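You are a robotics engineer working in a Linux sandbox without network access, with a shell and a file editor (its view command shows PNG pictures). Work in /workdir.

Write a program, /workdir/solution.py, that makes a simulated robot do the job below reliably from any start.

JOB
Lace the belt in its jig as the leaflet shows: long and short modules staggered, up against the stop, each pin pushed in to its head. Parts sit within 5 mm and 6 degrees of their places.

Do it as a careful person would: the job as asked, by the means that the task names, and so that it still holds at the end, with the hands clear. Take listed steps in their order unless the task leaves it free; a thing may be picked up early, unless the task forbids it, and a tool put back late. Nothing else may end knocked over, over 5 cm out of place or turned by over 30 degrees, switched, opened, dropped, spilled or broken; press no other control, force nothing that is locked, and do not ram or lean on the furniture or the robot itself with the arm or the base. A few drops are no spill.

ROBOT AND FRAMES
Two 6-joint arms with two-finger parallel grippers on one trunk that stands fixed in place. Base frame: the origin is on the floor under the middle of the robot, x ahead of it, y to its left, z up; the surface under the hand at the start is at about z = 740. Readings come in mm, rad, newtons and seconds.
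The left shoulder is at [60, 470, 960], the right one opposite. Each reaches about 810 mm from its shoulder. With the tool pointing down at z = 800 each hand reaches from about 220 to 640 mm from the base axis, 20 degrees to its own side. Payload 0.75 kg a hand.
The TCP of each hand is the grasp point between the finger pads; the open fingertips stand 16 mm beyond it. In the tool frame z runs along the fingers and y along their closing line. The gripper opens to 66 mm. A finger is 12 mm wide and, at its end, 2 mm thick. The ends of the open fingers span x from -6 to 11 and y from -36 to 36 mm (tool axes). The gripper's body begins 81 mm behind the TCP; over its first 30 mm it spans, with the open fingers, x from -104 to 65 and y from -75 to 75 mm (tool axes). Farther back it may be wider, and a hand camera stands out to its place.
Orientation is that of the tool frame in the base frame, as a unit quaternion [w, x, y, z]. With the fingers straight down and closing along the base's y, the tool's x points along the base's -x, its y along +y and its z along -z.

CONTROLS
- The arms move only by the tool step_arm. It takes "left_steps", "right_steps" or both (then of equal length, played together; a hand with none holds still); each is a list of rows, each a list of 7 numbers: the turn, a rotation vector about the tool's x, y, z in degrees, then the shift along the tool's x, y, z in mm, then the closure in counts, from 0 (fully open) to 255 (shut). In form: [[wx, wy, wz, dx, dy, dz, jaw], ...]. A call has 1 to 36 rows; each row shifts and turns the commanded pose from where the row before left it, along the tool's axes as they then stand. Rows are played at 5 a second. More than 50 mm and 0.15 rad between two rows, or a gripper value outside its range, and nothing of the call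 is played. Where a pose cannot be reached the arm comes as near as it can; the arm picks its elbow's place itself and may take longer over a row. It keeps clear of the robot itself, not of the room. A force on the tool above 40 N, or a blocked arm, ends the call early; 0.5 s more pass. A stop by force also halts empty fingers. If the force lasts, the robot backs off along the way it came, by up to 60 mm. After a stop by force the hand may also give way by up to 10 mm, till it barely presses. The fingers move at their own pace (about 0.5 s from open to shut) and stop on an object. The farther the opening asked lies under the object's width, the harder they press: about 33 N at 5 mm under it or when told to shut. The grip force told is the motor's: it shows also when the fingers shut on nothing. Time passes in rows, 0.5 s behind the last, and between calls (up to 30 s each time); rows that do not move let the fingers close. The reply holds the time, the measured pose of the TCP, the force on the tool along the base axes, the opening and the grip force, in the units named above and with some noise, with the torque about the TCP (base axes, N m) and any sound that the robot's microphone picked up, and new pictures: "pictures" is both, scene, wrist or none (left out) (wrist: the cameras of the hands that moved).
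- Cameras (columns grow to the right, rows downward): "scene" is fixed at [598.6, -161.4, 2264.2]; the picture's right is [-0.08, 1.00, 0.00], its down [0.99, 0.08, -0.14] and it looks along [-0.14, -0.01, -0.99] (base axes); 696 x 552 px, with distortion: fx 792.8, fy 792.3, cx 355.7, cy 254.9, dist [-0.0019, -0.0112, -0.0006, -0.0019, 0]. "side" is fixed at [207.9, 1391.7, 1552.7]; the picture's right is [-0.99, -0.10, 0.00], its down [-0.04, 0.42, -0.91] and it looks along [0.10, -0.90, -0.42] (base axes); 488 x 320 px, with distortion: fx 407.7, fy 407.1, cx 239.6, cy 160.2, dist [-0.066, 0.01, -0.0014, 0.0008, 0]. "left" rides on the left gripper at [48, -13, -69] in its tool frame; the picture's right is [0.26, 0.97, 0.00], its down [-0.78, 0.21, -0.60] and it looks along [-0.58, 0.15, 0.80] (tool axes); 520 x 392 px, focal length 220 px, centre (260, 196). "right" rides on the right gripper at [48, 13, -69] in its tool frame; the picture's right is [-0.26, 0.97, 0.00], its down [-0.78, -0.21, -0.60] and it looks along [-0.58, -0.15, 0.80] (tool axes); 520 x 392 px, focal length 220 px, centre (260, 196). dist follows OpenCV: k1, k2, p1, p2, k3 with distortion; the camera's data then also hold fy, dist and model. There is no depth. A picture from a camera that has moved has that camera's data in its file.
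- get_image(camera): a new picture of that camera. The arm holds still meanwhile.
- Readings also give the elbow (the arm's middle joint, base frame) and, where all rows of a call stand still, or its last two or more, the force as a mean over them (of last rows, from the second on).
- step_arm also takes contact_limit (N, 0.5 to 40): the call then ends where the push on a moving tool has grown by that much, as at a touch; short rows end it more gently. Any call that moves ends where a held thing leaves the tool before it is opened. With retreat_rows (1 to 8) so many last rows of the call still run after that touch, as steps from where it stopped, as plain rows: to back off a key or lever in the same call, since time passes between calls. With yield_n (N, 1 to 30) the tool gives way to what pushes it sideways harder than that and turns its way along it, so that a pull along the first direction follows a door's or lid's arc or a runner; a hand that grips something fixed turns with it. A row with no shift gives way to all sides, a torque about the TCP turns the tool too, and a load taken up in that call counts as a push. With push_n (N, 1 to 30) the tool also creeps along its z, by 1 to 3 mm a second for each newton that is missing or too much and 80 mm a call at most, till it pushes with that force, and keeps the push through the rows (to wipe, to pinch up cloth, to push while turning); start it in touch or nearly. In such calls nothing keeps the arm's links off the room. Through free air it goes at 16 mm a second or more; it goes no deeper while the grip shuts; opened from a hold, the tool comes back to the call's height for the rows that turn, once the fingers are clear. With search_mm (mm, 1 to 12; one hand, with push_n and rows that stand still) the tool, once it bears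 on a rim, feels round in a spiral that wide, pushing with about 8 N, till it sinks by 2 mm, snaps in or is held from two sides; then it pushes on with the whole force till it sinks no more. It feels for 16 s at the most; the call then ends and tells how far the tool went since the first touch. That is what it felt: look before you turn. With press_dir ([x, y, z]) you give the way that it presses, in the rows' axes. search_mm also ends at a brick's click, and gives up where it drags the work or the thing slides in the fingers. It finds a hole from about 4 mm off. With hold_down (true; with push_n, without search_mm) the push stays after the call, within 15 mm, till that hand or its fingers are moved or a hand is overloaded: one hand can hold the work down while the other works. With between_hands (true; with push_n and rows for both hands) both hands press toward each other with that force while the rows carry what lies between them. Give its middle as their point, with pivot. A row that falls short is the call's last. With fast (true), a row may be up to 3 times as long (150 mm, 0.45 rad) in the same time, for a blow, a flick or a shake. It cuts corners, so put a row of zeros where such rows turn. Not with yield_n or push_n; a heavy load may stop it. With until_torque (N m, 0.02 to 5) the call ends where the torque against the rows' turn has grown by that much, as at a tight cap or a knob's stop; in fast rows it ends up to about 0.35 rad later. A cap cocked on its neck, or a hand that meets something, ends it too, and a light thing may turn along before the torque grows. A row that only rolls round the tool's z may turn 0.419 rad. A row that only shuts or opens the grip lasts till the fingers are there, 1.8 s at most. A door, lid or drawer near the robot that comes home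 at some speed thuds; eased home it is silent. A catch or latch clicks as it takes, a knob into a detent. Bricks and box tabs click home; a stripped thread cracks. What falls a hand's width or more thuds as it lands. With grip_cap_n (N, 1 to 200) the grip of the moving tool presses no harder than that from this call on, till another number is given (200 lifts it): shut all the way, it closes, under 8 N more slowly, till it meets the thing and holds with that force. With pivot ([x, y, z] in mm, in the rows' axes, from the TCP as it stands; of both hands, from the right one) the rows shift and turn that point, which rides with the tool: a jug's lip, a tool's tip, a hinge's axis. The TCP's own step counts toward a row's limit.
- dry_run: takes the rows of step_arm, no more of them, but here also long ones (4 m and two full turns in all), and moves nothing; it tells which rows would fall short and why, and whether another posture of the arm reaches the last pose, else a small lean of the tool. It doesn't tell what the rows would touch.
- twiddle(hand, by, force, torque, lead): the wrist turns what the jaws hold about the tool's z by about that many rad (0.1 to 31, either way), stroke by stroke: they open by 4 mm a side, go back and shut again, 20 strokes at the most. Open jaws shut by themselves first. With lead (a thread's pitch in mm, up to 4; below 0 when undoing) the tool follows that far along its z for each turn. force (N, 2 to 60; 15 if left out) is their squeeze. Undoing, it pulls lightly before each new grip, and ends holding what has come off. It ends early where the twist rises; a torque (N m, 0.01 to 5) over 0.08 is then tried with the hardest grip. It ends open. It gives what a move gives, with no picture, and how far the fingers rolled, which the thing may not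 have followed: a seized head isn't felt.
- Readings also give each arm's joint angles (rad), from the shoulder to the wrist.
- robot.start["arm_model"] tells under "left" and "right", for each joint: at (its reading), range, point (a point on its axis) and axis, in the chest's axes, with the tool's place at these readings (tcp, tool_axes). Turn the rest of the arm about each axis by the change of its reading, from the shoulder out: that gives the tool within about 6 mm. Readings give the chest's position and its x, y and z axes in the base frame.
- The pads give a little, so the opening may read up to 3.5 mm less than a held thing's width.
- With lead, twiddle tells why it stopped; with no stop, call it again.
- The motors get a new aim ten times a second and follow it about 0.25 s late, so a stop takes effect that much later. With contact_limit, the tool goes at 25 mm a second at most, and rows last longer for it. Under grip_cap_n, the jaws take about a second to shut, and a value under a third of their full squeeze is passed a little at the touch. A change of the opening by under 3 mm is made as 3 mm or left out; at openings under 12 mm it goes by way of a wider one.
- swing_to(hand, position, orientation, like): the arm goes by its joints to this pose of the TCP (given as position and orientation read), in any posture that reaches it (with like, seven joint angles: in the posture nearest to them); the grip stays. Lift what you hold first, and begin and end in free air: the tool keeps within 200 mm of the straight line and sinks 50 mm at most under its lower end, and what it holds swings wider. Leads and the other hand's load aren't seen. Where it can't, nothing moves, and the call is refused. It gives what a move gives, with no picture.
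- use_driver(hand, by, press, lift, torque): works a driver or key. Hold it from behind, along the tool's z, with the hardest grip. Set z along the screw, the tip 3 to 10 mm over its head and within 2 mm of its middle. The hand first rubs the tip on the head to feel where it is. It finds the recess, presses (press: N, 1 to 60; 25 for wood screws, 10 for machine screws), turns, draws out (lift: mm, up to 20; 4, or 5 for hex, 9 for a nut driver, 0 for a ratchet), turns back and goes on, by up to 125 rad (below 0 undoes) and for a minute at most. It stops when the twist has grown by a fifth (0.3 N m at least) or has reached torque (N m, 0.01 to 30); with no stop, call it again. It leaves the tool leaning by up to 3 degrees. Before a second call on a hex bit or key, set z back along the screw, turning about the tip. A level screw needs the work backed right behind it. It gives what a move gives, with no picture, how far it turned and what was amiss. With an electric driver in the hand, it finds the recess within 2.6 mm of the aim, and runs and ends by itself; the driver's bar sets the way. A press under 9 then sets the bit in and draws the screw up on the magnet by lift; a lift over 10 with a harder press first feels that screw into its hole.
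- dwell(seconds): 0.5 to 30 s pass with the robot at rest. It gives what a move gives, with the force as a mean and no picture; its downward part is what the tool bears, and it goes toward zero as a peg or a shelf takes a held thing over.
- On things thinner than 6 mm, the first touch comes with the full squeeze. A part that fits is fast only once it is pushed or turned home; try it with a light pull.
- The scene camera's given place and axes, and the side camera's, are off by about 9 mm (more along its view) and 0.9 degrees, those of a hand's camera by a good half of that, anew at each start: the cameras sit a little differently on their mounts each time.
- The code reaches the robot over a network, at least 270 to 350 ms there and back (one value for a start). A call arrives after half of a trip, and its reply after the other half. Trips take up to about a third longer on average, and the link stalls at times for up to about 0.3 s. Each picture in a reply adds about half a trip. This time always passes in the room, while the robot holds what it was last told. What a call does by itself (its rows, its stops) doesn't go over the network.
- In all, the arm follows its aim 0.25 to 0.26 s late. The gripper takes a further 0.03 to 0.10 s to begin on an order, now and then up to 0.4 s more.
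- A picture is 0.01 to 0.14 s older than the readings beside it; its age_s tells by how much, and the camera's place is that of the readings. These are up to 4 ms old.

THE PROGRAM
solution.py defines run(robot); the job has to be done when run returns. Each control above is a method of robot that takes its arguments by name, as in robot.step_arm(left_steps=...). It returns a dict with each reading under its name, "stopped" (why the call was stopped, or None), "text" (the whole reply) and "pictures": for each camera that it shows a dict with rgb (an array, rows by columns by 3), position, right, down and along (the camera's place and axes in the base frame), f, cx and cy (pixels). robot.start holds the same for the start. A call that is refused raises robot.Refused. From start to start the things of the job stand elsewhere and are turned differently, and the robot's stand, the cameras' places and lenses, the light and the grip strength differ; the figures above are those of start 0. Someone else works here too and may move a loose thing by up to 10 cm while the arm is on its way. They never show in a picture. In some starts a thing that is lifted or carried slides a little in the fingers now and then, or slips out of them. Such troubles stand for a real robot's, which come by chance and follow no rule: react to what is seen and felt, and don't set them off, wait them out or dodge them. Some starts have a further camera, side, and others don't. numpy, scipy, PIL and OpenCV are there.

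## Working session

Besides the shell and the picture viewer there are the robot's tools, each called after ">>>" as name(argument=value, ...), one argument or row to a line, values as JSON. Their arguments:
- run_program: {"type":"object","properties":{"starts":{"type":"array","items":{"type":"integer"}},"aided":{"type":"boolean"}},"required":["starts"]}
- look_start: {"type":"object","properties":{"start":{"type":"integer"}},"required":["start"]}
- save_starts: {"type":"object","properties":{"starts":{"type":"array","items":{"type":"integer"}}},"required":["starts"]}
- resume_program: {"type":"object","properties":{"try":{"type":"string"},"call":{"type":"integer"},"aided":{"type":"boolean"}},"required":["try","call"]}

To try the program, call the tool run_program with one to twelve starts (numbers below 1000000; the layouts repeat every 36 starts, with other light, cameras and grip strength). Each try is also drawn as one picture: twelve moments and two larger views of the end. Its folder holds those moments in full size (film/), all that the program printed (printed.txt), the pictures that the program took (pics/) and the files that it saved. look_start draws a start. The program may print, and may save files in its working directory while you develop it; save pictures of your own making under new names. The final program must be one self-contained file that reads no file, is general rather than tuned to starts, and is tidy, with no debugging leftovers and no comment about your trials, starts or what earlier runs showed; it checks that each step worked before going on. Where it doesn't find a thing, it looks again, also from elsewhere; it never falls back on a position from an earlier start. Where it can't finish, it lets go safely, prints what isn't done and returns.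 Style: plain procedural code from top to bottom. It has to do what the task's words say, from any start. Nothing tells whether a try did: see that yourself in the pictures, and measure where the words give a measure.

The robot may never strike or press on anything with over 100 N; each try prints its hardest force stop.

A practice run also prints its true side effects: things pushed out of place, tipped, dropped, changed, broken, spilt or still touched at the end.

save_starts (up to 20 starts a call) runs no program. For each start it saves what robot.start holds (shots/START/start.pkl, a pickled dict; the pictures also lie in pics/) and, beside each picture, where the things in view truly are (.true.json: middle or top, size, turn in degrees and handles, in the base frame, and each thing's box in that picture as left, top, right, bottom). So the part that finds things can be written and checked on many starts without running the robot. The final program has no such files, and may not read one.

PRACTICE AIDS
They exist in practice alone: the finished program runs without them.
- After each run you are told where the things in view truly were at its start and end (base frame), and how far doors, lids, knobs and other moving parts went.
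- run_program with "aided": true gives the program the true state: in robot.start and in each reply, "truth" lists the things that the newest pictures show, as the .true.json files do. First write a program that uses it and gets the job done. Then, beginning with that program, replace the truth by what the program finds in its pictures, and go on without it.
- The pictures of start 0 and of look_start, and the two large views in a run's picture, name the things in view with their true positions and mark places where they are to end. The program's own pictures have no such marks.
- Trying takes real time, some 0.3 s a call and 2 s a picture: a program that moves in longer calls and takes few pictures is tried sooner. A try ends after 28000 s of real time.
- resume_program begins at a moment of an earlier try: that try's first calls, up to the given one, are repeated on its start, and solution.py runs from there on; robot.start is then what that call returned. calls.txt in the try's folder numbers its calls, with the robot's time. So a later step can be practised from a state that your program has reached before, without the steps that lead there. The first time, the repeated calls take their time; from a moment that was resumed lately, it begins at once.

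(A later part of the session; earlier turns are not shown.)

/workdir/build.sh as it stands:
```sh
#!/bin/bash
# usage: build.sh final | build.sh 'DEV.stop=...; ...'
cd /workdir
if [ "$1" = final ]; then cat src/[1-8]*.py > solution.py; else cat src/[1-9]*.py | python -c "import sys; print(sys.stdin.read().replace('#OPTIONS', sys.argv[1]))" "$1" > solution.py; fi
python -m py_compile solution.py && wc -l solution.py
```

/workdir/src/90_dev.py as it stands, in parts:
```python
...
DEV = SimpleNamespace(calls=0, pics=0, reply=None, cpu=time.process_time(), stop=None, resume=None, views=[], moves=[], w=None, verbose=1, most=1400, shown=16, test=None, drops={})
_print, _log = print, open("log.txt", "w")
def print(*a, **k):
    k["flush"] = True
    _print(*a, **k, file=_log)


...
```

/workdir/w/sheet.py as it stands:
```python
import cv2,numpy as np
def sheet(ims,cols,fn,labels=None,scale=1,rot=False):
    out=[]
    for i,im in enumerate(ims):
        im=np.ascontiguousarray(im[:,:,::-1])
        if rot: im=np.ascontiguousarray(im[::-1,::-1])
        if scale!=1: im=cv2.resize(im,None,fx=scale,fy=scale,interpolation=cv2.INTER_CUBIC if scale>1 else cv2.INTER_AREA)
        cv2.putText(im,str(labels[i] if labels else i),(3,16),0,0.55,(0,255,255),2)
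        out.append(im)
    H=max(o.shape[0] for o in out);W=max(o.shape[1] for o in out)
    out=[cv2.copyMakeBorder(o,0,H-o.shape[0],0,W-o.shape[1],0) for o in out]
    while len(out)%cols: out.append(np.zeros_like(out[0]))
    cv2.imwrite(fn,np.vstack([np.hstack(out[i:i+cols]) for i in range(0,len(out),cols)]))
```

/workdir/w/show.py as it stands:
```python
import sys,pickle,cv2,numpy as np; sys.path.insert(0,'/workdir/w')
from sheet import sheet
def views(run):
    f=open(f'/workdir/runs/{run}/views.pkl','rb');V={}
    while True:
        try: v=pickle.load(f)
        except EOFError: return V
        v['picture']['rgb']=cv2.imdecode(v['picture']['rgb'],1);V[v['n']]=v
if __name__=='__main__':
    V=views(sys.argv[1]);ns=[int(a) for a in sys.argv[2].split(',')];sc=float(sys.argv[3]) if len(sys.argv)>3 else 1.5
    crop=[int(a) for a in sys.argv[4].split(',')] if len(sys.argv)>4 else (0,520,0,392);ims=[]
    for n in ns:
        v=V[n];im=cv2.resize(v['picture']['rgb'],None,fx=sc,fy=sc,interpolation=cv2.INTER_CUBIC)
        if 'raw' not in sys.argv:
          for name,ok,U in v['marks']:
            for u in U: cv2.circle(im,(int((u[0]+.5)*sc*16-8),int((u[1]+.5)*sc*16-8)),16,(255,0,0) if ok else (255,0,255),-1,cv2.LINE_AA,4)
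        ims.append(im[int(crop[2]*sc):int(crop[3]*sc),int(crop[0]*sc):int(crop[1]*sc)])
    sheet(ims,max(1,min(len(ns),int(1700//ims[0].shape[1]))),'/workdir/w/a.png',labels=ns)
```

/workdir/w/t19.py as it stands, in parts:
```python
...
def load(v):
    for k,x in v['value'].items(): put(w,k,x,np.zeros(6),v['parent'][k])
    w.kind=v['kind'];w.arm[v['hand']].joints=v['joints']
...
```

>>> resume_program(
  try="029_start110",
  call=717,
  aided=true,
)

```text
start 110: the program ran to its end; ended at 1951 s after 91 calls; force stops 0; side effects: none; picture: runs/037_start110/film.png
truly, at the start (base frame, mm): long belt module middle [267.0, 236.0, 747.0], turned -80.0 degrees; short belt module middle [277.0, 133.0, 747.0], turned -85.0 degrees; long belt module middle [244.0, 11.0, 747.0], turned -93.0 degrees; short belt module middle [376.0, 274.0, 747.0], turned 104.0 degrees; hinge pin middle [335.0, -368.0, 759.0], turned -128.0 degrees; long belt module middle [386.0, 82.0, 747.0], turned -86.0 degrees; short belt module middle [335.0, -42.0, 747.0], turned -44.0 degrees; hinge pin middle [365.0, -392.0, 759.0], turned -128.0 degrees; long belt module middle [573.0, 253.0, 747.0], turned 114.0 degrees; short belt module middle [460.0, 23.0, 747.0], turned -98.0 degrees; hinge pin middle [395.0, -415.0, 759.0], turned -128.0 degrees; long belt module middle [547.0, -1.0, 747.0], turned -107.0 degrees; short belt module middle [634.0, 132.0, 747.0], turned -88.0 degrees; hinge pin middle [425.0, -439.0, 759.0], turned -128.0 degrees
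truly, at the end (base frame, mm): long belt module middle [391.0, -199.0, 765.0], turned -90.0 degrees; short belt module middle [466.0, -124.0, 765.0], turned -90.0 degrees; long belt module middle [504.0, -149.0, 765.0], turned 90.0 degrees; short belt module middle [429.0, -224.0, 765.0], turned 90.0 degrees; hinge pin middle [372.0, -176.0, 764.0], turned -89.0 degrees; long belt module middle [466.0, -199.0, 765.0], turned -90.0 degrees; short belt module middle [504.0, -224.0, 765.0], turned 90.0 degrees; hinge pin middle [410.0, -176.0, 764.0], turned -90.0 degrees; long belt module middle [352.0, -149.0, 765.0], turned 90.0 degrees; short belt module middle [353.0, -224.0, 765.0], turned -88.0 degrees; hinge pin middle [448.0, -177.0, 764.0], turned -90.0 degrees; long belt module middle [429.0, -149.0, 765.0], turned 90.0 degrees; short belt module middle [390.0, -124.0, 765.0], turned -90.0 degrees; hinge pin middle [485.0, -177.0, 764.0], turned -90.0 degrees; pin rest middle [385.0, -342.0, 750.0], turned -131.0 degrees
NOTES
  c774 LAG 33.2 to go
  1
OUTS {3: [108.8, 53.6, 33.8, 4.4, 4.4], 0: [4.2], 1: [4.4], 2: [4.2]}
END calls 808 pics 196 real 176s cpu 4s laid 10 laced 4 zero [-16.7   0.8  -4.3  22.   -2.4 -18.8] [  2.    2.1  -5.5  -3.9 -33.2 -58.6]
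```

```bash
cd /workdir && ./build.sh 'DEV.shown=10'
```

```text
1941 solution.py
```

>>> run_program(
  starts=[20,21,23,24,25,26],
  aided=true,
)

```text
start 20: the program ran to its end; ended at 1588 s after 697 calls; force stops 0; side effects: none; picture: runs/038_start20/film.png
truly, at the start (base frame, mm): long belt module middle [299.0, 59.0, 747.0], turned -98.0 degrees; short belt module middle [335.0, -35.0, 747.0], turned -88.0 degrees; long belt module middle [295.0, -133.0, 747.0], turned -84.0 degrees; short belt module middle [416.0, 132.0, 747.0], turned 113.0 degrees; hinge pin middle [315.0, -549.0, 759.0], turned -96.0 degrees; long belt module middle [406.0, -18.0, 747.0], turned -91.0 degrees; short belt module middle [409.0, -164.0, 747.0], turned 55.0 degrees; hinge pin middle [352.0, -553.0, 759.0], turned -96.0 degrees; long belt module middle [508.0, 99.0, 747.0], turned -84.0 degrees; short belt module middle [622.0, -124.0, 747.0], turned -71.0 degrees; hinge pin middle [390.0, -557.0, 759.0], turned -96.0 degrees; long belt module middle [516.0, -149.0, 747.0], turned 67.0 degrees; short belt module middle [498.0, -25.0, 747.0], turned -110.0 degrees; hinge pin middle [428.0, -561.0, 759.0], turned -96.0 degrees; pin rest middle [371.0, -552.0, 750.0], turned -96.0 degrees; belt leaflet middle [731.0, -388.0, 873.0], turned -91.0 degrees
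truly, at the end (base frame, mm): long belt module middle [479.0, -299.0, 765.0], turned -90.0 degrees; short belt module middle [516.0, -274.0, 765.0], turned 90.0 degrees; long belt module middle [554.0, -300.0, 765.0], turned 90.0 degrees; short belt module middle [404.0, -374.0, 765.0], turned 91.0 degrees; hinge pin middle [423.0, -326.0, 764.0], turned -90.0 degrees; long belt module middle [441.0, -349.0, 765.0], turned 90.0 degrees; short belt module middle [554.0, -374.0, 765.0], turned -90.0 degrees; hinge pin middle [460.0, -326.0, 764.0], turned -90.0 degrees; long belt module middle [404.0, -299.0, 765.0], turned -90.0 degrees; short belt module middle [441.0, -274.0, 765.0], turned -90.0 degrees; hinge pin middle [498.0, -327.0, 764.0], turned -90.0 degrees; long belt module middle [517.0, -349.0, 765.0], turned 90.0 degrees; short belt module middle [479.0, -374.0, 765.0], turned -90.0 degrees; hinge pin middle [535.0, -326.0, 764.0], turned -90.0 degrees; pin rest middle [375.0, -552.0, 750.0], turned -96.0 degrees; belt leaflet middle [731.0, -388.0, 873.0], turned -91.0 degrees
NOTES
  c196 MISHAP SLIP [None, 'long 1'] z [785]
  c203 MISHAP long 1 lies otherwise than expected
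  c215 MISHAP SLIP [None, 'long 1'] z [783]
  c435 tamp (3, 0) [-0.1 -1.6  0.2 -0.1 -0.1 -0. ]
  4
OUTS {0: [107.4, 51.2, 3.8, 4.0], 1: [105.8, 50.4, 4.0, 4.2], 2: [103.6, 48.0, 3.8, 5.0, 3.8], 3: [106.2, 50.0, 4.0, 4.0]}
END calls 697 pics 175 real 1282s cpu 69s laid 10 laced 4 zero [ 13.8   2.   -3.2 -18.3 -34.1  14.9] [  6.7  -2.5   6.  -19.6 -34.2 -19.7]

start 21: the program ran to its end; ended at 1570 s after 680 calls; force stops 0; side effects: none; picture: runs/038_start21/film.png
truly, at the start (base frame, mm): long belt module middle [322.0, 126.0, 747.0], turned -174.0 degrees; short belt module middle [325.0, 24.0, 747.0], turned -58.0 degrees; long belt module middle [314.0, -89.0, 747.0], turned -98.0 degrees; short belt module middle [414.0, 237.0, 747.0], turned -92.0 degrees; hinge pin middle [378.0, -548.0, 759.0], turned -76.0 degrees; long belt module middle [421.0, -25.0, 747.0], turned -98.0 degrees; short belt module middle [427.0, -131.0, 747.0], turned -43.0 degrees; hinge pin middle [415.0, -539.0, 759.0], turned -76.0 degrees; long belt module middle [459.0, 113.0, 747.0], turned 164.0 degrees; short belt module middle [512.0, 15.0, 747.0], turned -90.0 degrees; hinge pin middle [452.0, -529.0, 759.0], turned -76.0 degrees; long belt module middle [523.0, -88.0, 747.0], turned -83.0 degrees; short belt module middle [607.0, -68.0, 747.0], turned 15.0 degrees; hinge pin middle [489.0, -520.0, 759.0], turned -76.0 degrees
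truly, at the end (base frame, mm): long belt module middle [441.0, -299.0, 765.0], turned 90.0 degrees; short belt module middle [516.0, -224.0, 765.0], turned -90.0 degrees; long belt module middle [554.0, -249.0, 765.0], turned -90.0 degrees; short belt module middle [404.0, -324.0, 765.0], turned -89.0 degrees; hinge pin middle [422.0, -276.0, 764.0], turned -90.0 degrees; long belt module middle [516.0, -299.0, 765.0], turned -90.0 degrees; short belt module middle [554.0, -324.0, 765.0], turned 90.0 degrees; hinge pin middle [460.0, -276.0, 764.0], turned -90.0 degrees; long belt module middle [404.0, -249.0, 765.0], turned 90.0 degrees; short belt module middle [479.0, -324.0, 765.0], turned -90.0 degrees; hinge pin middle [498.0, -276.0, 764.0], turned -90.0 degrees; long belt module middle [479.0, -249.0, 765.0], turned -90.0 degrees; short belt module middle [441.0, -224.0, 765.0], turned -90.0 degrees; hinge pin middle [535.0, -276.0, 764.0], turned -90.0 degrees; pin rest middle [436.0, -530.0, 750.0], turned -77.0 degrees
NOTES
  c36 MISHAP SLIP [None, 'long 1'] z [775]
  c235 MISHAP SLIP ['short 2', None] z [765]
  2
OUTS {0: [104.8, 50.6, 3.8, 4.8, 3.8], 1: [107.4, 52.2, 3.4, 3.8], 2: [106.2, 50.8, 3.6, 3.8], 3: [106.6, 50.8, 3.6, 3.6]}
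END calls 680 pics 172 real 1227s cpu 71s laid 10 laced 4 zero [ 16.4   4.3  -7.  -37.8 -20.1 -30.6] [  1.4   4.1 -10.6  -1.5  -4.4  51.9]

start 23: the program ran to its end; ended at 1352 s after 591 calls; force stops 0; side effects: none; picture: runs/038_start23/film.png
truly, at the start (base frame, mm): long belt module middle [255.0, 103.0, 747.0], turned -90.0 degrees; short belt module middle [261.0, -41.0, 747.0], turned -99.0 degrees; long belt module middle [261.0, -141.0, 747.0], turned -75.0 degrees; short belt module middle [352.0, 156.0, 747.0], turned -20.0 degrees; hinge pin middle [289.0, -585.0, 759.0], turned -93.0 degrees; long belt module middle [378.0, -36.0, 747.0], turned 73.0 degrees; short belt module middle [367.0, -181.0, 747.0], turned -118.0 degrees; hinge pin middle [327.0, -586.0, 759.0], turned -93.0 degrees; long belt module middle [522.0, 156.0, 747.0], turned -37.0 degrees; short belt module middle [465.0, -35.0, 747.0], turned -93.0 degrees; hinge pin middle [365.0, -588.0, 759.0], turned -93.0 degrees; long belt module middle [488.0, -131.0, 747.0], turned -139.0 degrees; short belt module middle [596.0, -72.0, 747.0], turned 91.0 degrees; hinge pin middle [403.0, -590.0, 759.0], turned -93.0 degrees; belt leaflet middle [675.0, -391.0, 873.0], turned -95.0 degrees; pin rest middle [345.0, -584.0, 750.0], turned -93.0 degrees
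truly, at the end (base frame, mm): long belt module middle [237.0, 102.0, 747.0], turned -94.0 degrees; short belt module middle [467.0, -274.0, 765.0], turned 90.0 degrees; long belt module middle [504.0, -299.0, 765.0], turned 90.0 degrees; short belt module middle [352.0, 156.0, 747.0], turned -20.0 degrees; hinge pin middle [290.0, -584.0, 759.0], turned -93.0 degrees; long belt module middle [466.0, -349.0, 765.0], turned -90.0 degrees; short belt module middle [504.0, -374.0, 765.0], turned 90.0 degrees; hinge pin middle [328.0, -586.0, 759.0], turned -93.0 degrees; long belt module middle [404.0, 43.0, 747.0], turned -59.0 degrees; short belt module middle [429.0, -374.0, 765.0], turned -89.0 degrees; hinge pin middle [448.0, -326.0, 764.0], turned -90.0 degrees; long belt module middle [429.0, -299.0, 765.0], turned 90.0 degrees; short belt module middle [391.0, -275.0, 765.0], turned 90.0 degrees; hinge pin middle [485.0, -328.0, 764.0], turned -90.0 degrees
NOTES
  c29 MISHAP SLIP [None, 'long 1'] z [780]
  c93 MISHAP SLIP [None, 'short 5'] z [787]
  c99 MISHAP short 5 lies otherwise than expected
  c112 MISHAP SLIP [None, 'short 5'] z [783]
  c121 MISHAP short 1 lies otherwise than expected
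  c432 MISHAP SLIP [None, 'long 3'] z [782]
  c438 MISHAP long 3 lies otherwise than expected
  c457 MISHAP the fingers do not get down beside long 3
  c486 MISHAP long 4 is not where it was
  c511 MISHAP the fingers do not get down beside long 4
  16
OUTS {0: [104.8, 51.0, 3.8], 1: [105.0, 47.8, 3.6]}
END calls 591 pics 141 real 949s cpu 77s laid 7 laced 2 zero [ -4.3  -5.4   4.3  13.   20.1 -17.3] [-14.8   1.5 -11.1  38.5  31.4 -20.5]

start 24: the program ran to its end; ended at 1626 s after 708 calls; force stops 0; side effects: none; picture: runs/038_start24/film.png
truly, at the start (base frame, mm): long belt module middle [282.0, 177.0, 747.0], turned -120.0 degrees; short belt module middle [245.0, 68.0, 747.0], turned -96.0 degrees; long belt module middle [296.0, -32.0, 747.0], turned -84.0 degrees; short belt module middle [461.0, 157.0, 747.0], turned -179.0 degrees; hinge pin middle [302.0, -538.0, 759.0], turned -62.0 degrees; long belt module middle [375.0, 65.0, 747.0], turned -93.0 degrees; short belt module middle [432.0, -61.0, 747.0], turned -89.0 degrees; hinge pin middle [335.0, -520.0, 759.0], turned -62.0 degrees; long belt module middle [544.0, 234.0, 747.0], turned 85.0 degrees; short belt module middle [469.0, 49.0, 747.0], turned -106.0 degrees; hinge pin middle [369.0, -502.0, 759.0], turned -62.0 degrees; long belt module middle [557.0, -70.0, 747.0], turned -25.0 degrees; short belt module middle [573.0, 53.0, 747.0], turned 80.0 degrees; hinge pin middle [403.0, -484.0, 759.0], turned -62.0 degrees
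truly, at the end (base frame, mm): long belt module middle [391.0, -249.0, 765.0], turned 90.0 degrees; short belt module middle [466.0, -174.0, 765.0], turned 90.0 degrees; long belt module middle [504.0, -199.0, 765.0], turned 90.0 degrees; short belt module middle [354.0, -274.0, 765.0], turned 91.0 degrees; hinge pin middle [373.0, -226.0, 764.0], turned -90.0 degrees; long belt module middle [467.0, -249.0, 765.0], turned -90.0 degrees; short belt module middle [504.0, -274.0, 765.0], turned -90.0 degrees; hinge pin middle [410.0, -226.0, 764.0], turned -90.0 degrees; long belt module middle [354.0, -199.0, 765.0], turned 90.0 degrees; short belt module middle [429.0, -274.0, 765.0], turned -90.0 degrees; hinge pin middle [448.0, -226.0, 764.0], turned -90.0 degrees; long belt module middle [429.0, -199.0, 765.0], turned -90.0 degrees; short belt module middle [391.0, -174.0, 765.0], turned -90.0 degrees; hinge pin middle [485.0, -227.0, 764.0], turned -90.0 degrees; pin rest middle [351.0, -508.0, 750.0], turned -62.0 degrees
NOTES
  c374 MISHAP SLIP [None, 'short 3'] z [786]
  c388 MISHAP SLIP [None, 'short 3'] z [790]
  2
OUTS {0: [103.8, 47.2, 3.8, 4.6], 1: [105.6, 50.6, 3.8, 3.8], 2: [105.4, 51.4, 3.6, 5.0, 3.8], 3: [105.8, 51.0, 3.8, 3.8]}
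END calls 708 pics 176 real 1274s cpu 64s laid 10 laced 4 zero [ 27.3   1.8  -3.1 -52.2 -15.3  47.4] [ -0.3 -13.6  23.6  22.9 -24.    9.6]

start 25: the program ran to its end; ended at 1712 s after 743 calls; force stops 0; side effects: none; picture: runs/038_start25/film.png
truly, at the start (base frame, mm): long belt module middle [299.0, 198.0, 747.0], turned -40.0 degrees; short belt module middle [245.0, 77.0, 747.0], turned -91.0 degrees; long belt module middle [263.0, -43.0, 747.0], turned -80.0 degrees; short belt module middle [446.0, 308.0, 747.0], turned -109.0 degrees; hinge pin middle [357.0, -555.0, 759.0], turned -86.0 degrees; long belt module middle [357.0, 39.0, 747.0], turned -86.0 degrees; short belt module middle [373.0, -73.0, 747.0], turned 138.0 degrees; hinge pin middle [395.0, -553.0, 759.0], turned -86.0 degrees; long belt module middle [558.0, 185.0, 747.0], turned -152.0 degrees; short belt module middle [480.0, 79.0, 747.0], turned -69.0 degrees; hinge pin middle [433.0, -550.0, 759.0], turned -86.0 degrees; long belt module middle [461.0, -52.0, 747.0], turned -88.0 degrees; short belt module middle [557.0, -8.0, 747.0], turned 9.0 degrees; hinge pin middle [471.0, -547.0, 759.0], turned -86.0 degrees
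truly, at the end (base frame, mm): long belt module middle [391.0, -249.0, 765.0], turned -90.0 degrees; short belt module middle [467.0, -174.0, 765.0], turned -90.0 degrees; long belt module middle [504.0, -199.0, 765.0], turned 90.0 degrees; short belt module middle [353.0, -274.0, 765.0], turned -89.0 degrees; hinge pin middle [372.0, -226.0, 764.0], turned -90.0 degrees; long belt module middle [429.0, -199.0, 765.0], turned -90.0 degrees; short belt module middle [504.0, -274.0, 765.0], turned -90.0 degrees; hinge pin middle [410.0, -226.0, 764.0], turned -90.0 degrees; long belt module middle [353.0, -199.0, 765.0], turned 90.0 degrees; short belt module middle [391.0, -174.0, 765.0], turned -90.0 degrees; hinge pin middle [448.0, -227.0, 764.0], turned -90.0 degrees; long belt module middle [467.0, -249.0, 765.0], turned -90.0 degrees; short belt module middle [429.0, -274.0, 765.0], turned -90.0 degrees; hinge pin middle [486.0, -226.0, 764.0], turned -90.0 degrees; pin rest middle [416.0, -548.0, 750.0], turned -86.0 degrees; belt leaflet middle [711.0, -291.0, 873.0], turned -102.0 degrees
NOTES
  c222 MISHAP short 5 lies otherwise than expected
  c463 tamp (3, 1) [-0.6 -1.4  0.2 -0.1 -0.   0.1]
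  c681 LAG 51.8 to go
  3
OUTS {0: [103.6, 49.8, 3.6, 3.8], 1: [102.0, 48.0, 3.4, 4.0], 2: [105.2, 52.6, 3.6, 5.2, 3.6], 3: [105.2, 98.6, 42.6, 3.4, 3.4]}
END calls 743 pics 178 real 1315s cpu 70s laid 10 laced 4 zero [ 13.9  -2.4   3.5  -6.7 -29.4 -81.4] [-27.7 -17.5  27.7  68.1  -0.1 120.5]

start 26: the program ran to its end; ended at 1707 s after 727 calls; force stops 0; side effects: none; picture: runs/038_start26/film.png
truly, at the start (base frame, mm): long belt module middle [249.0, 138.0, 747.0], turned -83.0 degrees; short belt module middle [278.0, 19.0, 747.0], turned -101.0 degrees; long belt module middle [281.0, -92.0, 747.0], turned -104.0 degrees; short belt module middle [334.0, 186.0, 747.0], turned -111.0 degrees; hinge pin middle [409.0, -662.0, 759.0], turned -70.0 degrees; long belt module middle [364.0, 28.0, 747.0], turned -88.0 degrees; short belt module middle [418.0, -108.0, 747.0], turned -98.0 degrees; hinge pin middle [445.0, -650.0, 759.0], turned -70.0 degrees; long belt module middle [498.0, 136.0, 747.0], turned -167.0 degrees; short belt module middle [482.0, -5.0, 747.0], turned 122.0 degrees; hinge pin middle [480.0, -637.0, 759.0], turned -70.0 degrees; long belt module middle [571.0, -116.0, 747.0], turned 2.0 degrees; short belt module middle [573.0, 0.0, 747.0], turned -84.0 degrees; hinge pin middle [516.0, -624.0, 759.0], turned -70.0 degrees
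truly, at the end (base frame, mm): long belt module middle [392.0, -299.0, 765.0], turned -90.0 degrees; short belt module middle [467.0, -224.0, 765.0], turned 90.0 degrees; long belt module middle [504.0, -249.0, 765.0], turned 90.0 degrees; short belt module middle [354.0, -324.0, 765.0], turned -89.0 degrees; hinge pin middle [372.0, -276.0, 764.0], turned -90.0 degrees; long belt module middle [467.0, -299.0, 765.0], turned -90.0 degrees; short belt module middle [504.0, -324.0, 765.0], turned 90.0 degrees; hinge pin middle [410.0, -277.0, 764.0], turned -90.0 degrees; long belt module middle [353.0, -249.0, 765.0], turned 90.0 degrees; short belt module middle [429.0, -324.0, 765.0], turned 90.0 degrees; hinge pin middle [448.0, -276.0, 764.0], turned -90.0 degrees; long belt module middle [429.0, -249.0, 765.0], turned -90.0 degrees; short belt module middle [391.0, -224.0, 765.0], turned -90.0 degrees; hinge pin middle [486.0, -276.0, 764.0], turned -90.0 degrees; pin rest middle [460.0, -640.0, 750.0], turned -70.0 degrees; belt leaflet middle [757.0, -309.0, 873.0], turned -85.0 degrees
NOTES
  c236 MISHAP short 5 lies otherwise than expected
  c342 MISHAP SLIP [None, 'short 3'] z [782]
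  c349 MISHAP short 3 lies otherwise than expected
  c419 MISHAP SLIP [None, 'long 2'] z [784]
  c425 MISHAP long 2 lies otherwise than expected
  c499 LAG 14.7 to go
  6
OUTS {0: [104.6, 49.4, 3.8, 5.0, 3.6], 1: [104.6, 49.2, 3.6, 3.8], 2: [105.4, 48.0, 3.8, 4.6], 3: [105.6, 50.4, 3.6, 3.8]}
END calls 727 pics 180 real 1302s cpu 76s laid 10 laced 4 zero [  1.4  -6.4   9.3  14.6 -16.6 -52.2] [ 12.4 -10.7  24.6  -9.5 -39.3  28.9]
```

```bash
cd /workdir && grep -n "== lay (3, 1)" runs/038_start23/log.txt | head -1; awk '/== lay \(3, 1\)/{f=1} f' runs/038_start23/log.txt | grep -v width | cut -c1-210 | head -90
```

```text
181:== lay (3, 1) call 420 t=0 cpu=51
== lay (3, 1) call 420 t=0 cpu=51
  take right long 3 [ 252.4  103.4  740. ] -90 half 0 tip [  6.2 -21.3   3.5] tilt 10 close 0
  look 109 c425 r locate/approach long 3 at [ 251.8  103.3  740. ] -90.3 slope -0.0 o=19.8 | l3=100
  look 110 c427 r locate/approach long 3 at [ 252.   103.3  740. ] -90.3 slope -0.0 o=19.8 | l3=99
  look 111 c429 r locate/approach long 3 at [ 252.1  103.5  740. ] -90.3 slope -0.0 o=19.8 | l3=99
  !! call 432 step_arm stopped: stopped in row 6 (right hand): the held thing left the tool; the commanded pose is now the measured one
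Mishap: the right arm was stopped (stopped in row 6 (right hand): the held thing left the tool; the commanded pose is now the measured one).
== lay (3, 1) call 434 t=985.9 cpu=51
  take right long 3 [ 250.7  103.   740. ] -90 half 0 tip [  6.2 -21.3   3.5] tilt 10 close 0
  look 112 c438 r locate/approach long 3 at [ 238.5  102.2  740. ] -94.1 slope 0.0 o=19.9 | l3=98
Mishap: long 3 lies otherwise than expected.
== lay (3, 1) call 438 t=0 cpu=51
  take right long 3 [ 238.5  102.2  740. ] -94 half 0 tip [  6.2 -21.3   3.5] tilt 10 close 0
  look 113 c442 r locate/approach long 3 at [ 237.8  102.4  740. ] -94.0 slope -0.0 o=19.9 | l3=100
  look 114 c444 r locate/approach long 3 at [ 237.6  102.1  740. ] -94.0 slope -0.0 o=19.9 | l3=100
  look 115 c446 r locate/approach long 3 at [ 237.7  102.1  740. ] -94.1 slope -0.0 o=19.9 | l3=98
  look 116 c455 r locate/take long 3 at [ 237.2  102.1  740. ] -94.1 slope -0.0 o=19.9 | l3=99
Mishap: the fingers do not get down beside long 3.
== lay (3, 1) call 458 t=1028.0 cpu=51
  take left long 4 [ 519.3  153.9  740. ] -38 half 0 tip [  6.2 -21.3   3.5] tilt 10 close 0
  spot long 4 True [518.8 154.2 740.   -0.   -0.  -37.8]
  look 117 c465 l locate/approach long 4 at [ 519.   153.6  740. ] -38.0 slope 0.0 o=19.3 | l4=100 s3=100
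  look 118 c467 l locate/approach long 4 at [ 518.9  153.7  740. ] -38.0 slope 0.0 o=19.3 | l4=100
  look 119 c469 l locate/approach long 4 at [ 518.9  153.6  740. ] -38.0 slope 0.0 o=19.3 | l4=99
  look 120 c473 l check_load/take long 4 in jig [-404.3   -9.1   23.6   -0.4   -0.2   52.1] hand [20.8 -6.3 23.1] o=10.7 | l4=100 s3=100
  look 121 c475 l check_load/bring_near long 4 in jig [-292.  -125.1    3.7    0.1    0.2   30.1] hand [20.9 -6.3 23.1] o=10.7 | l4=96
  look 122 c479 l locate/release long 4 at [ 400.9   41.1  740. ] -59.5 slope 0.0 o=19.6 | l4=100 s3=100
  take right long 4 [ 400.9   41.1  740. ] -60 half 0 tip [  6.2 -21.3   3.5] tilt 10 close 0
  spot long 4 False [400.9  41.1 740.    0.   -0.  -59.5]
  look 123 c486 r locate/approach long 4 at [ 400.9   41.1  740. ] -59.5 slope 0.0 o=19.9 | jig=90
Mishap: long 4 is not where it was.
== lay (3, 1) call 486 t=0 cpu=61
  search ['long'] missing [0] {'long 3': [401.0, 42.0], 'long 4': [233.0, 99.0]}
  take right long 4 [ 233.3   98.8  740. ] -94 half 0 tip [  6.2 -21.3   3.5] tilt 10 close 0
  look 124 c495 r locate/approach long 4 at [ 233.5  101.2  740. ] -94.2 slope 0.0 o=19.9 | l4=99
  look 125 c497 r locate/approach long 4 at [ 233.7  101.5  740. ] -94.1 slope 0.0 o=19.9 | l4=100
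  look 126 c499 r locate/approach long 4 at [ 233.8  101.7  740. ] -94.1 slope 0.0 o=19.9 | l4=100
  look 127 c508 r locate/take long 4 at [ 233.7  101.8  740. ] -94.1 slope 0.0 o=19.9 | l4=99
Mishap: the fingers do not get down beside long 4.
== lay (3, 1) call 511 t=1167.7 cpu=65
  take right long 3 [ 400.9   42.   740. ] -60 half 0 tip [  6.2 -21.3   3.5] tilt 10 close 0
  spot long 3 False [400.9  42.  740.   -0.    0.  -60. ]
  look 128 c515 r locate/approach long 3 at [ 400.9   42.   740. ] -60.0 slope -0.0 o=19.9 | 
Mishap: long 3 is not where it was.
== lay (3, 1) call 515 t=0 cpu=67
  search ['long'] missing [0] {'long 3': [401.0, 42.0], 'long 4': [233.0, 99.0]}
  take right long 4 [ 233.3   98.8  740. ] -94 half 0 tip [  6.2 -21.3   3.5] tilt 10 close 0
  look 129 c525 r locate/approach long 4 at [ 233.8  101.3  740. ] -94.1 slope 0.0 o=19.9 | l4=100
  look 130 c527 r locate/approach long 4 at [ 233.9  101.7  740. ] -94.1 slope 0.0 o=19.9 | l4=100
  look 131 c529 r locate/approach long 4 at [ 234.2  101.9  740. ] -94.1 slope 0.0 o=19.9 | l4=100
  look 132 c538 r locate/take long 4 at [ 234.2  102.   740. ] -94.1 slope 0.0 o=19.9 | l4=100
Mishap: the fingers do not get down beside long 4.
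== lay (3, 1) call 541 t=1241.5 cpu=71
  take right long 4 [ 234.2  102.   740. ] -94 half 0 tip [  6.2 -21.3   3.5] tilt 10 close 0
  look 133 c545 r locate/approach long 4 at [ 234.1  102.3  740. ] -94.1 slope 0.0 o=19.9 | l4=100
  look 134 c547 r locate/approach long 4 at [ 234.3  102.5  740. ] -94.1 slope 0.0 o=19.9 | l4=99
  look 135 c549 r locate/approach long 4 at [ 234.5  102.8  740. ] -94.1 slope 0.0 o=19.9 | l4=100
  look 136 c558 r locate/take long 4 at [ 234.5  102.7  740. ] -94.1 slope 0.0 o=19.9 | l4=99
Mishap: the fingers do not get down beside long 4.
== lay (3, 1) call 561 t=1272.8 cpu=72
  take right long 3 [ 400.8   41.9  740. ] -60 half 0 tip [  6.2 -21.3   3.5] tilt 10 close 0
  spot long 3 False [400.8  41.9 740.   -0.    0.  -59.8]
  look 137 c565 r locate/approach long 3 at [ 400.8   41.9  740. ] -59.8 slope -0.0 o=19.9 | l4=100
Mishap: long 3 is not where it was.
== lay (3, 1) call 565 t=0 cpu=74
  search ['long'] missing [0] {'long 3': [401.0, 42.0], 'long 4': [233.0, 99.0]}
  take right long 4 [ 233.3   99.2  740. ] -94 half 0 tip [  6.2 -21.3   3.5] tilt 10 close 0
  look 138 c575 r locate/approach long 4 at [ 233.8  101.3  740. ] -94.1 slope 0.0 o=19.9 | l4=100
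  look 139 c577 r locate/approach long 4 at [ 233.9  101.6  740. ] -94.1 slope 0.0 o=19.9 | l4=100
  look 140 c579 r locate/approach long 4 at [ 234.1  101.8  740. ] -94.1 slope 0.0 o=19.9 | l4=99
  look 141 c588 r locate/take long 4 at [ 234.1  102.   740. ] -94.1 slope 0.0 o=19.9 | l4=100
Mishap: the fingers do not get down beside long 4.
Not done: row 4 right module, pin 3, row 5 left module, row 5 right module, pin 4, check of pin 1, check of pin 2, check of pin 3, check of pin 4, check at the stop.
```

View /workdir/runs/038_start23/film.png

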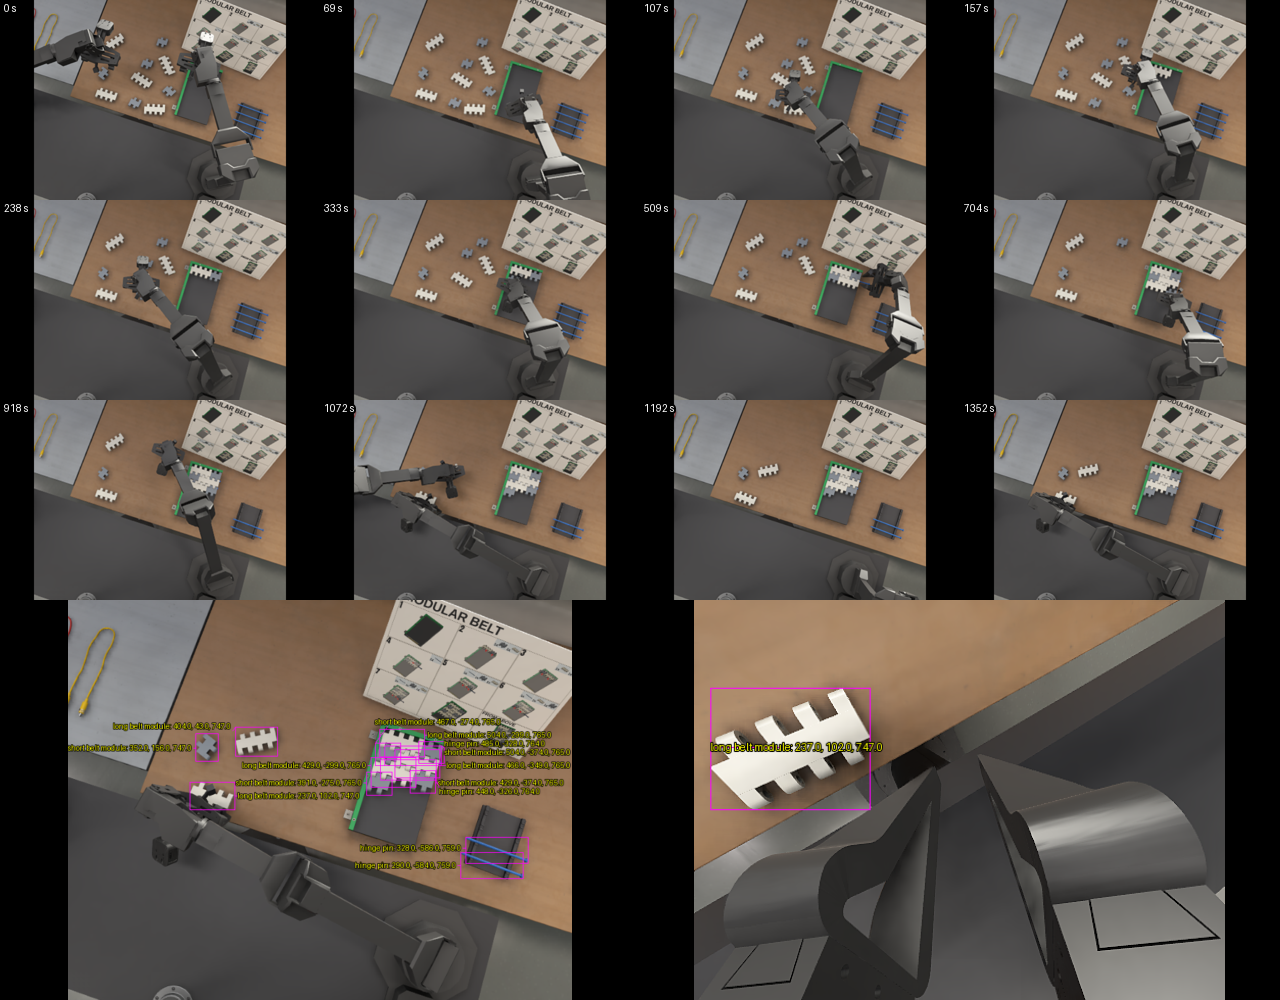

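```bash
cd /workdir && python - <<'EOF'
import pickle, numpy as np
np.set_printoptions(precision=2,suppress=True,linewidth=200)
M=pickle.load(open('runs/038_start23/moves.pkl','rb'))
for m in M:
    if 420<=m[0]<=460 or 480<=m[0]<=515: print(m[0],m[1][0],'goal',m[3][-1],'miss',((m[4]-m[3][-1])*1e3).round(),'F',m[8],m[6],m[7])
EOF
python w/show.py 038_start23 115,116,123,128 1 ; sed -n '446,456p' runs/038_start23/calls.txt | cut -c1-250
```

```text
423 r goal [ 1.34  1.01  0.7  -0.19  1.37 -1.75] miss [ 0.  1.  1.  3.  5. -5.] F [-1.1, -2.2, -0.7] False 30.0
426 r goal [ 1.35  1.06  0.74 -0.19  1.29 -1.74] miss [-1.  1.  2.  1. -5. -2.] F [1.0, 1.4, -0.6] False 15.0
428 r goal [ 1.34  1.09  0.75 -0.19  1.26 -1.73] miss [-0. -2.  5. -1. -1.  2.] F [0.6, -0.8, -0.7] False 15.0
430 r goal [ 1.34  1.12  0.75 -0.19  1.23 -1.73] miss [ 0. -1. -4. -0. 10.  2.] F [-0.6, -4.1, 0.6] False 8.0
434 r goal [ 1.34  1.02  0.69 -0.18  1.38 -1.75] miss [  1. -20.  -7.   0.   4.   3.] F [-0.7, -1.2, -1.2] True 15.0
436 r goal [ 1.35  1.01  0.71 -0.18  1.37 -1.75] miss [  2. -13.  -5.  -0.   2.   4.] F [-0.4, -1.2, -0.2] False 30.0
440 r goal [ 1.37  1.02  0.7  -0.18  1.39 -1.66] miss [  2.   5.  13.  -0. -10.  -1.] F [1.0, 5.0, -0.6] False 30.0
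443 r goal [ 1.37  1.06  0.74 -0.18  1.31 -1.65] miss [-3.  1. -3.  1.  2. -2.] F [0.3, 0.9, -0.1] False 15.0
445 r goal [ 1.37  1.08  0.75 -0.19  1.27 -1.64] miss [ -3. -22.  -9.   3.  25. -10.] F [0.7, 2.6, 0.9] False 15.0
447 r goal [ 1.37  1.09  0.74 -0.18  1.28 -1.64] miss [  0. -24.  -3.  -2.  41.  -4.] F [-1.6, -4.8, 0.4] False 6.0
448 r goal [ 1.37  1.09  0.74 -0.18  1.28 -1.64] miss [  0. -25.  -2.  -2.  55.  -0.] F [-0.1, -2.4, 0.4] False 6.0
449 r goal [ 1.37  1.09  0.74 -0.18  1.29 -1.64] miss [ -0. -26.  -0.  -1.  71.   5.] F [-0.5, -3.3, 0.3] False 6.0
450 r goal [ 1.37  1.09  0.74 -0.18  1.29 -1.64] miss [ -0. -25.  -4.   1. 118.   3.] F [-1.0, -3.8, 0.5] False 6.0
451 r goal [ 1.37  1.11  0.75 -0.19  1.24 -1.63] miss [ -2. -47. -19.  10. 161.  -8.] F [-0.3, -2.7, 0.4] False 8.0
452 r goal [ 1.37  1.12  0.73 -0.18  1.27 -1.64] miss [  0. -49. -33.   8. 215.  -3.] F [0.0, 0.9, 0.5] False 6.0
453 r goal [ 1.37  1.07  0.82 -0.18  1.2  -1.63] miss [ -1. -22. -39.   4. 247.  -1.] F [1.0, 0.6, -0.3] False 6.0
454 r goal [ 1.37  1.09  0.78 -0.18  1.22 -1.64] miss [ -0. -41. -28.   2. 275.  -7.] F [0.7, 0.7, 1.2] False 6.0
456 r goal [ 1.37  1.1   0.76 -0.17  1.26 -1.64] miss [ -1. -28. -46.   1. 352.  -5.] F [0.1, -0.2, 0.5] False 6.0
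457 r goal [ 1.37  1.12  0.71 -0.17  1.3  -1.65] miss [ -4.  -7. -43.  -5. 411.  -1.] F [1.5, 5.0, 0.1] False 6.0
458 r goal [ 1.37  1.07  0.64 -0.17  1.78 -1.66] miss [  -0.  144. -313.  -23.  397.  -23.] F [-1.1, -4.2, 0.2] True 15.0
460 r goal [ 0.01 -0.12  2.16 -0.01  1.08  0.02] miss [ 1360.  1343. -1860.  -187.  1105. -1700.] F [-0.6, -1.8, 0.0] False 30.0
481 l goal [-0.68 -0.12  2.17 -0.04  1.07  0.02] miss [-1. -4. -3. -1.  4.  5.] F [2.1, 1.2, 0.8] False 30.0
484 r goal [ 1.02  0.89  0.95 -0.1   1.13 -2.61] miss [ 260. -837.  988. -319.  310. -449.] F [0.2, 0.5, -0.8] False 30.0
488 r goal [-1.57 -0.12  2.16 -0.02  1.09  0.02] miss [ 1. -1. -3.  2.  2. -0.] F [0.9, -0.4, -0.5] False 30.0
493 r goal [ 1.38  0.98  0.76 -0.19  1.36 -1.65] miss [ 1. 10. -2.  2. -6. -3.] F [0.2, 3.9, 0.0] False 30.0
496 r goal [ 1.38  1.05  0.76 -0.19  1.29 -1.64] miss [-1. -4.  1.  1.  9. -4.] F [0.2, -1.6, 0.2] False 15.0
498 r goal [ 1.38  1.08  0.77 -0.2   1.26 -1.63] miss [  0. -33.   1.   2.  23.  -4.] F [1.0, 2.2, 0.2] False 15.0
500 r goal [ 1.38  1.08  0.77 -0.19  1.26 -1.63] miss [ -1. -32.   3.   3.  36.  -2.] F [-1.5, -3.4, -0.2] False 6.0
501 r goal [ 1.38  1.07  0.77 -0.19  1.26 -1.63] miss [  0. -30.   1.  -0.  47.   2.] F [-0.2, 1.8, 0.5] False 6.0
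502 r goal [ 1.38  1.07  0.77 -0.19  1.26 -1.63] miss [  0. -29.  -1.  -0.  81.  -1.] F [-1.1, -4.4, 1.1] False 6.0
503 r goal [ 1.38  1.07  0.77 -0.19  1.26 -1.63] miss [  0. -29.   6.  -5. 118.  -0.] F [0.2, -1.1, -0.1] False 6.0
504 r goal [ 1.38  1.11  0.77 -0.2   1.24 -1.63] miss [  1. -61.  14.  -3. 216.   3.] F [0.5, 1.2, -0.3] False 8.0
505 r goal [ 1.38  1.09  0.78 -0.19  1.23 -1.62] miss [ -0. -49. -16.  -1. 290.  -1.] F [0.1, -0.4, -0.1] False 6.0
506 r goal [ 1.38  1.1   0.76 -0.19  1.25 -1.63] miss [  0. -48. -32.  -2. 380.  -5.] F [0.0, 1.3, 0.2] False 6.0
507 r goal [ 1.38  1.11  0.73 -0.18  1.28 -1.63] miss [ -1. -21. -36. -10. 442.   5.] F [1.7, 4.9, 0.4] False 6.0
509 r goal [ 1.38  1.11  0.7  -0.17  1.31 -1.63] miss [ -0.  -4. -67.  -9. 595.   3.] F [-0.7, 4.3, -0.7] False 6.0
511 r goal [ 1.39  1.13  0.63 -0.19  1.36 -1.64] miss [  -8.   23. -134.   -2.  833.   -5.] F [0.4, 2.3, -0.3] False 6.0
513 r goal [ 1.02  0.89  0.94 -0.1   1.14 -2.6 ] miss [ 355.  257. -423.  -90. 1049.  956.] F [-0.4, 5.7, -0.4] False 30.0
446 1000.8 s get_image
447 1002.3 s step_arm
448 1003.6 s step_arm
449 1004.8 s step_arm
450 1006.1 s step_arm
451 1007.2 s step_arm
452 1009.3 s step_arm
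453 1014.3 s step_arm
454 1018.0 s step_arm
455 1018.3 s get_image
456 1022.0 s step_arm
```

View /workdir/w/a.png

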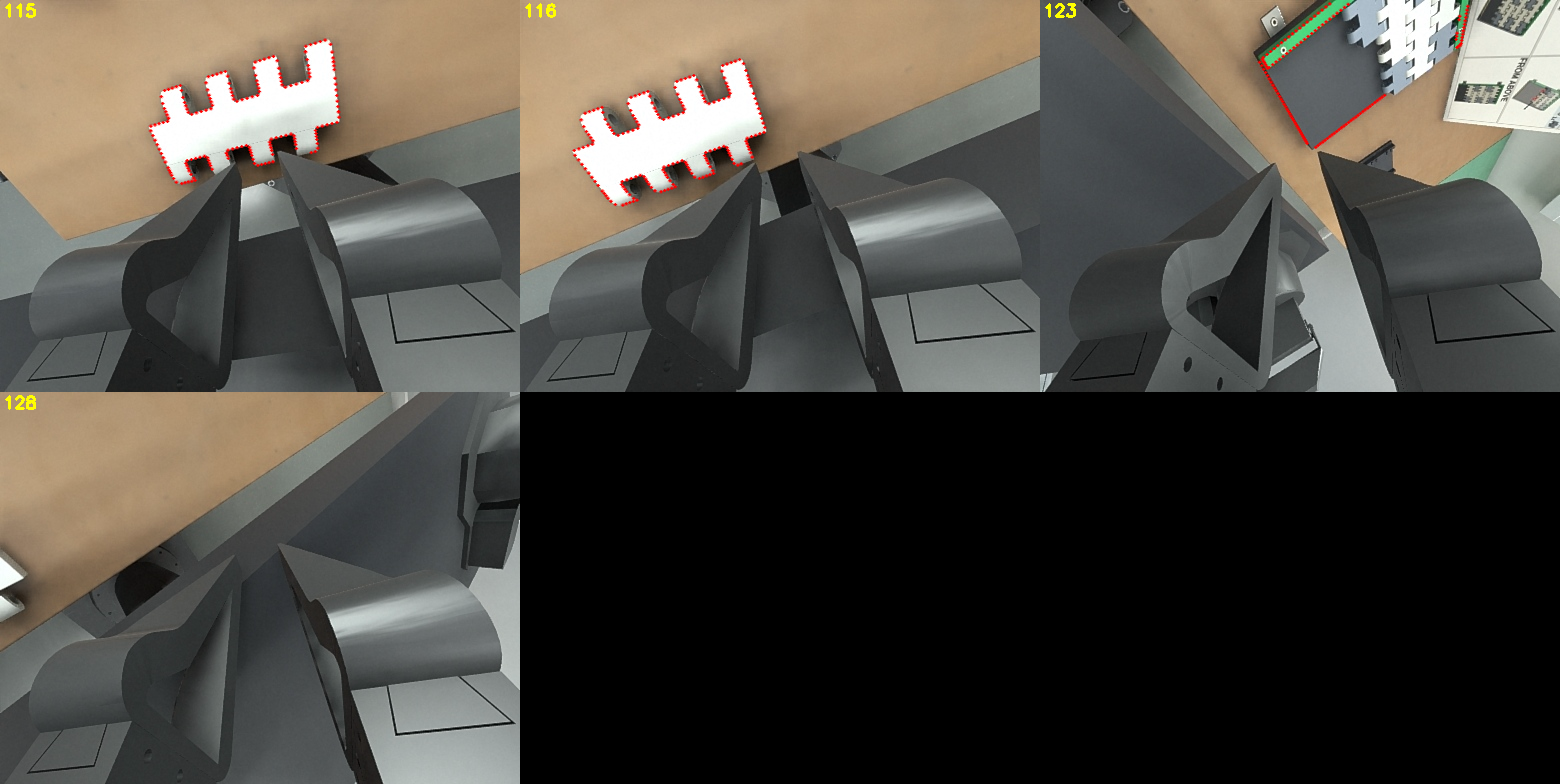

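```bash
cd /workdir && ls runs/038_start23 | tr '\n' ' '; cp runs/038_start23/state_438.pkl w/s.pkl; cat > w/extra2.py <<'EOF'
DEV.resume="/workdir/w/s.pkl"; DEV.most=450
_pr = play_rows
def play_rows(w, hand, commands):
    _pr(w, hand, commands)
    if DEV.calls in (443, 445, 447, 449):
        _print(DEV.calls, sorted(DEV.reply), DEV.reply["text"][:900], "\ncommand", w.arm[hand].command[:3, 3])
EOF
./build.sh "$(cat w/extra2.py)"
```

```text
calls.txt film film.png log.txt moves.pkl pics printed.txt solution.py state_114.pkl state_122.pkl state_151.pkl state_177.pkl state_18.pkl state_234.pkl state_266.pkl state_31.pkl state_315.pkl state_371.pkl state_420.pkl state_434.pkl state_438.pkl state_458.pkl state_486.pkl state_511.pkl state_515.pkl state_541.pkl state_55.pkl state_561.pkl state_565.pkl state_79.pkl state_95.pkl state_99.pkl views.pkl 1946 solution.py
```

>>> resume_program(
  try="038_start23",
  call=438,
  aided=false,
)

```text
start 23: the program ran to its end; ended at 1007 s after 12 calls; force stops 0; side effects: none; picture: runs/039_start23/film.png
truly, at the start (base frame, mm): long belt module middle [255.0, 103.0, 747.0], turned -90.0 degrees; short belt module middle [261.0, -41.0, 747.0], turned -99.0 degrees; long belt module middle [261.0, -141.0, 747.0], turned -75.0 degrees; short belt module middle [352.0, 156.0, 747.0], turned -20.0 degrees; hinge pin middle [289.0, -585.0, 759.0], turned -93.0 degrees; long belt module middle [378.0, -36.0, 747.0], turned 73.0 degrees; short belt module middle [367.0, -181.0, 747.0], turned -118.0 degrees; hinge pin middle [327.0, -586.0, 759.0], turned -93.0 degrees; long belt module middle [522.0, 156.0, 747.0], turned -37.0 degrees; short belt module middle [465.0, -35.0, 747.0],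 turned -93.0 degrees; hinge pin middle [365.0, -588.0, 759.0], turned -93.0 degrees; long belt module middle [488.0, -131.0, 747.0], turned -139.0 degrees; short belt module middle [596.0, -72.0, 747.0], turned 91.0 degrees; hinge pin middle [403.0, -590.0, 759.0], turned -93.0 degrees; belt leaflet middle [675.0, -391.0, 873.0], turned -95.0 degrees; pin rest middle [345.0, -584.0, 750.0], turned -93.0 degrees
truly, at the end (base frame, mm): long belt module middle [237.0, 102.0, 747.0], turned -94.0 degrees; short belt module middle [467.0, -274.0, 765.0], turned 90.0 degrees; long belt module middle [504.0, -299.0, 765.0], turned 90.0 degrees; short belt module middle [352.0, 156.0, 747.0], turned -20.0 degrees; hinge pin middle [290.0, -584.0, 759.0], turned -93.0 degrees; long belt module middle [466.0, -349.0, 765.0], turned -90.0 degrees; short belt module middle [504.0, -374.0, 765.0], turned 90.0 degrees; hinge pin middle [328.0, -586.0, 759.0], turned -93.0 degrees; long belt module middle [522.0, 156.0, 747.0], turned -37.0 degrees; short belt module middle [429.0, -374.0, 765.0], turned -89.0 degrees; hinge pin middle [448.0, -326.0, 764.0], turned -90.0 degrees; long belt module middle [429.0, -299.0, 765.0], turned 90.0 degrees; short belt module middle [391.0, -275.0, 765.0], turned 90.0 degrees; hinge pin middle [485.0, -328.0, 764.0], turned -90.0 degrees
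, 'time_s'] time_s: 1002.1
left_position: [282.1, 656.0, 933.2]
left_orientation: [0.004, -0.345, 0.939, 0.002]
left_force: [-0.7, -0.3, -0.3]
left_ft_torque: [0.0, 0.03, 0.01]
left_opening: 19.3
left_gripper_force: 0.0
left_joint angles: [-0.696, -0.134, 0.0, 2.162, 0.0, 1.105, 0.007]
left_elbow: [73.9, 482.0, 1265.0]
right_position: [210.2, 98.8, 788.8]
right_orientation: [0.003, 0.995, -0.04, 0.091]
right_force: [-0.7, -5.2, 0.8]
right_ft_torque: [-0.03, -0.04, 0.0]
right_opening: 19.9
right_gripper_force: 0.0
right_joint angles: [1.374, 1.059, 0.0, 0.747, -0.187, 1.316, -1.644]
right_elbow: [116.9, -185.0, 1054.9]
right hand out of reach, approached as far as the arm can: row 2 (row 2: the arm would meet the robot's body; short by 4.0 mm and 0.0 rad)
right joints allow a turn about the tool's z of: [0.0, -0.175]
chest position: [-0.0, -0.1, 960.0]
chest axes: [[1.0, 0.0, 0.0], [0.0, 1.0, 0.0], [ 
command [ 211.2  108.7  786.3]
449 ['chest axes', 'chest position', 'left_elbow', 'left_force', 'left_ft_torque', 'left_gripper_force', 'left_joint angles', 'left_opening', 'left_orientation', 'left_position', 'pictures', 'right hand out of reach, approached as far as the arm can', "right joints allow a turn about the tool's z of", 'right_elbow', 'right_force', 'right_ft_torque', 'right_gripper_force', 'right_joint angles', 'right_opening', 'right_orientation', 'right_position', 'stopped', 'text', 'time_s'] time_s: 1005.0
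left_position: [282.1, 656.0, 933.2]
left_orientation: [0.004, -0.345, 0.939, 0.002]
left_force: [-0.1, 0.4, -0.2]
left_ft_torque: [-0.01, 0.03, 0.01]
left_opening: 19.3
left_gripper_force: 0.0
left_joint angles: [-0.696, -0.134, 0.0, 2.162, 0.0, 1.105, 0.007]
left_elbow: [73.9, 482.0, 1265.0]
right_position: [207.7, 88.5, 789.7]
right_orientation: [0.029, 0.995, -0.044, 0.085]
right_force: [-1.2, -4.2, 0.5]
right_ft_torque: [0.04, 0.0, 0.01]
right_opening: 19.9
right_gripper_force: 0.1
right_joint angles: [1.374, 1.059, 0.0, 0.742, -0.182, 1.375, -1.642]
right_elbow: [116.9, -185.0, 1054.9]
right hand out of reach, approached as far as the arm can: row 3 (row 3: the arm would meet the robot's body; short by 4.0 mm and 0.0 rad)
right joints allow a turn about the tool's z of: [0.0, 0.0]
chest position: [-0.0, -0.1, 960.0]
chest axes: [[1.0, 0.0, 0.0], [0.0, 1.0, 0.0], [0.0 
command [ 211.2  108.6  782. ]
NOTES
  0
OUTS {}
END calls 451 pics 115 real 7s cpu 1s laid 7 laced 2 zero [ -4.6  -4.7   4.5  13.4  20.1 -17.7] [ 0.  0.  0.  0.  0.  0.]
```

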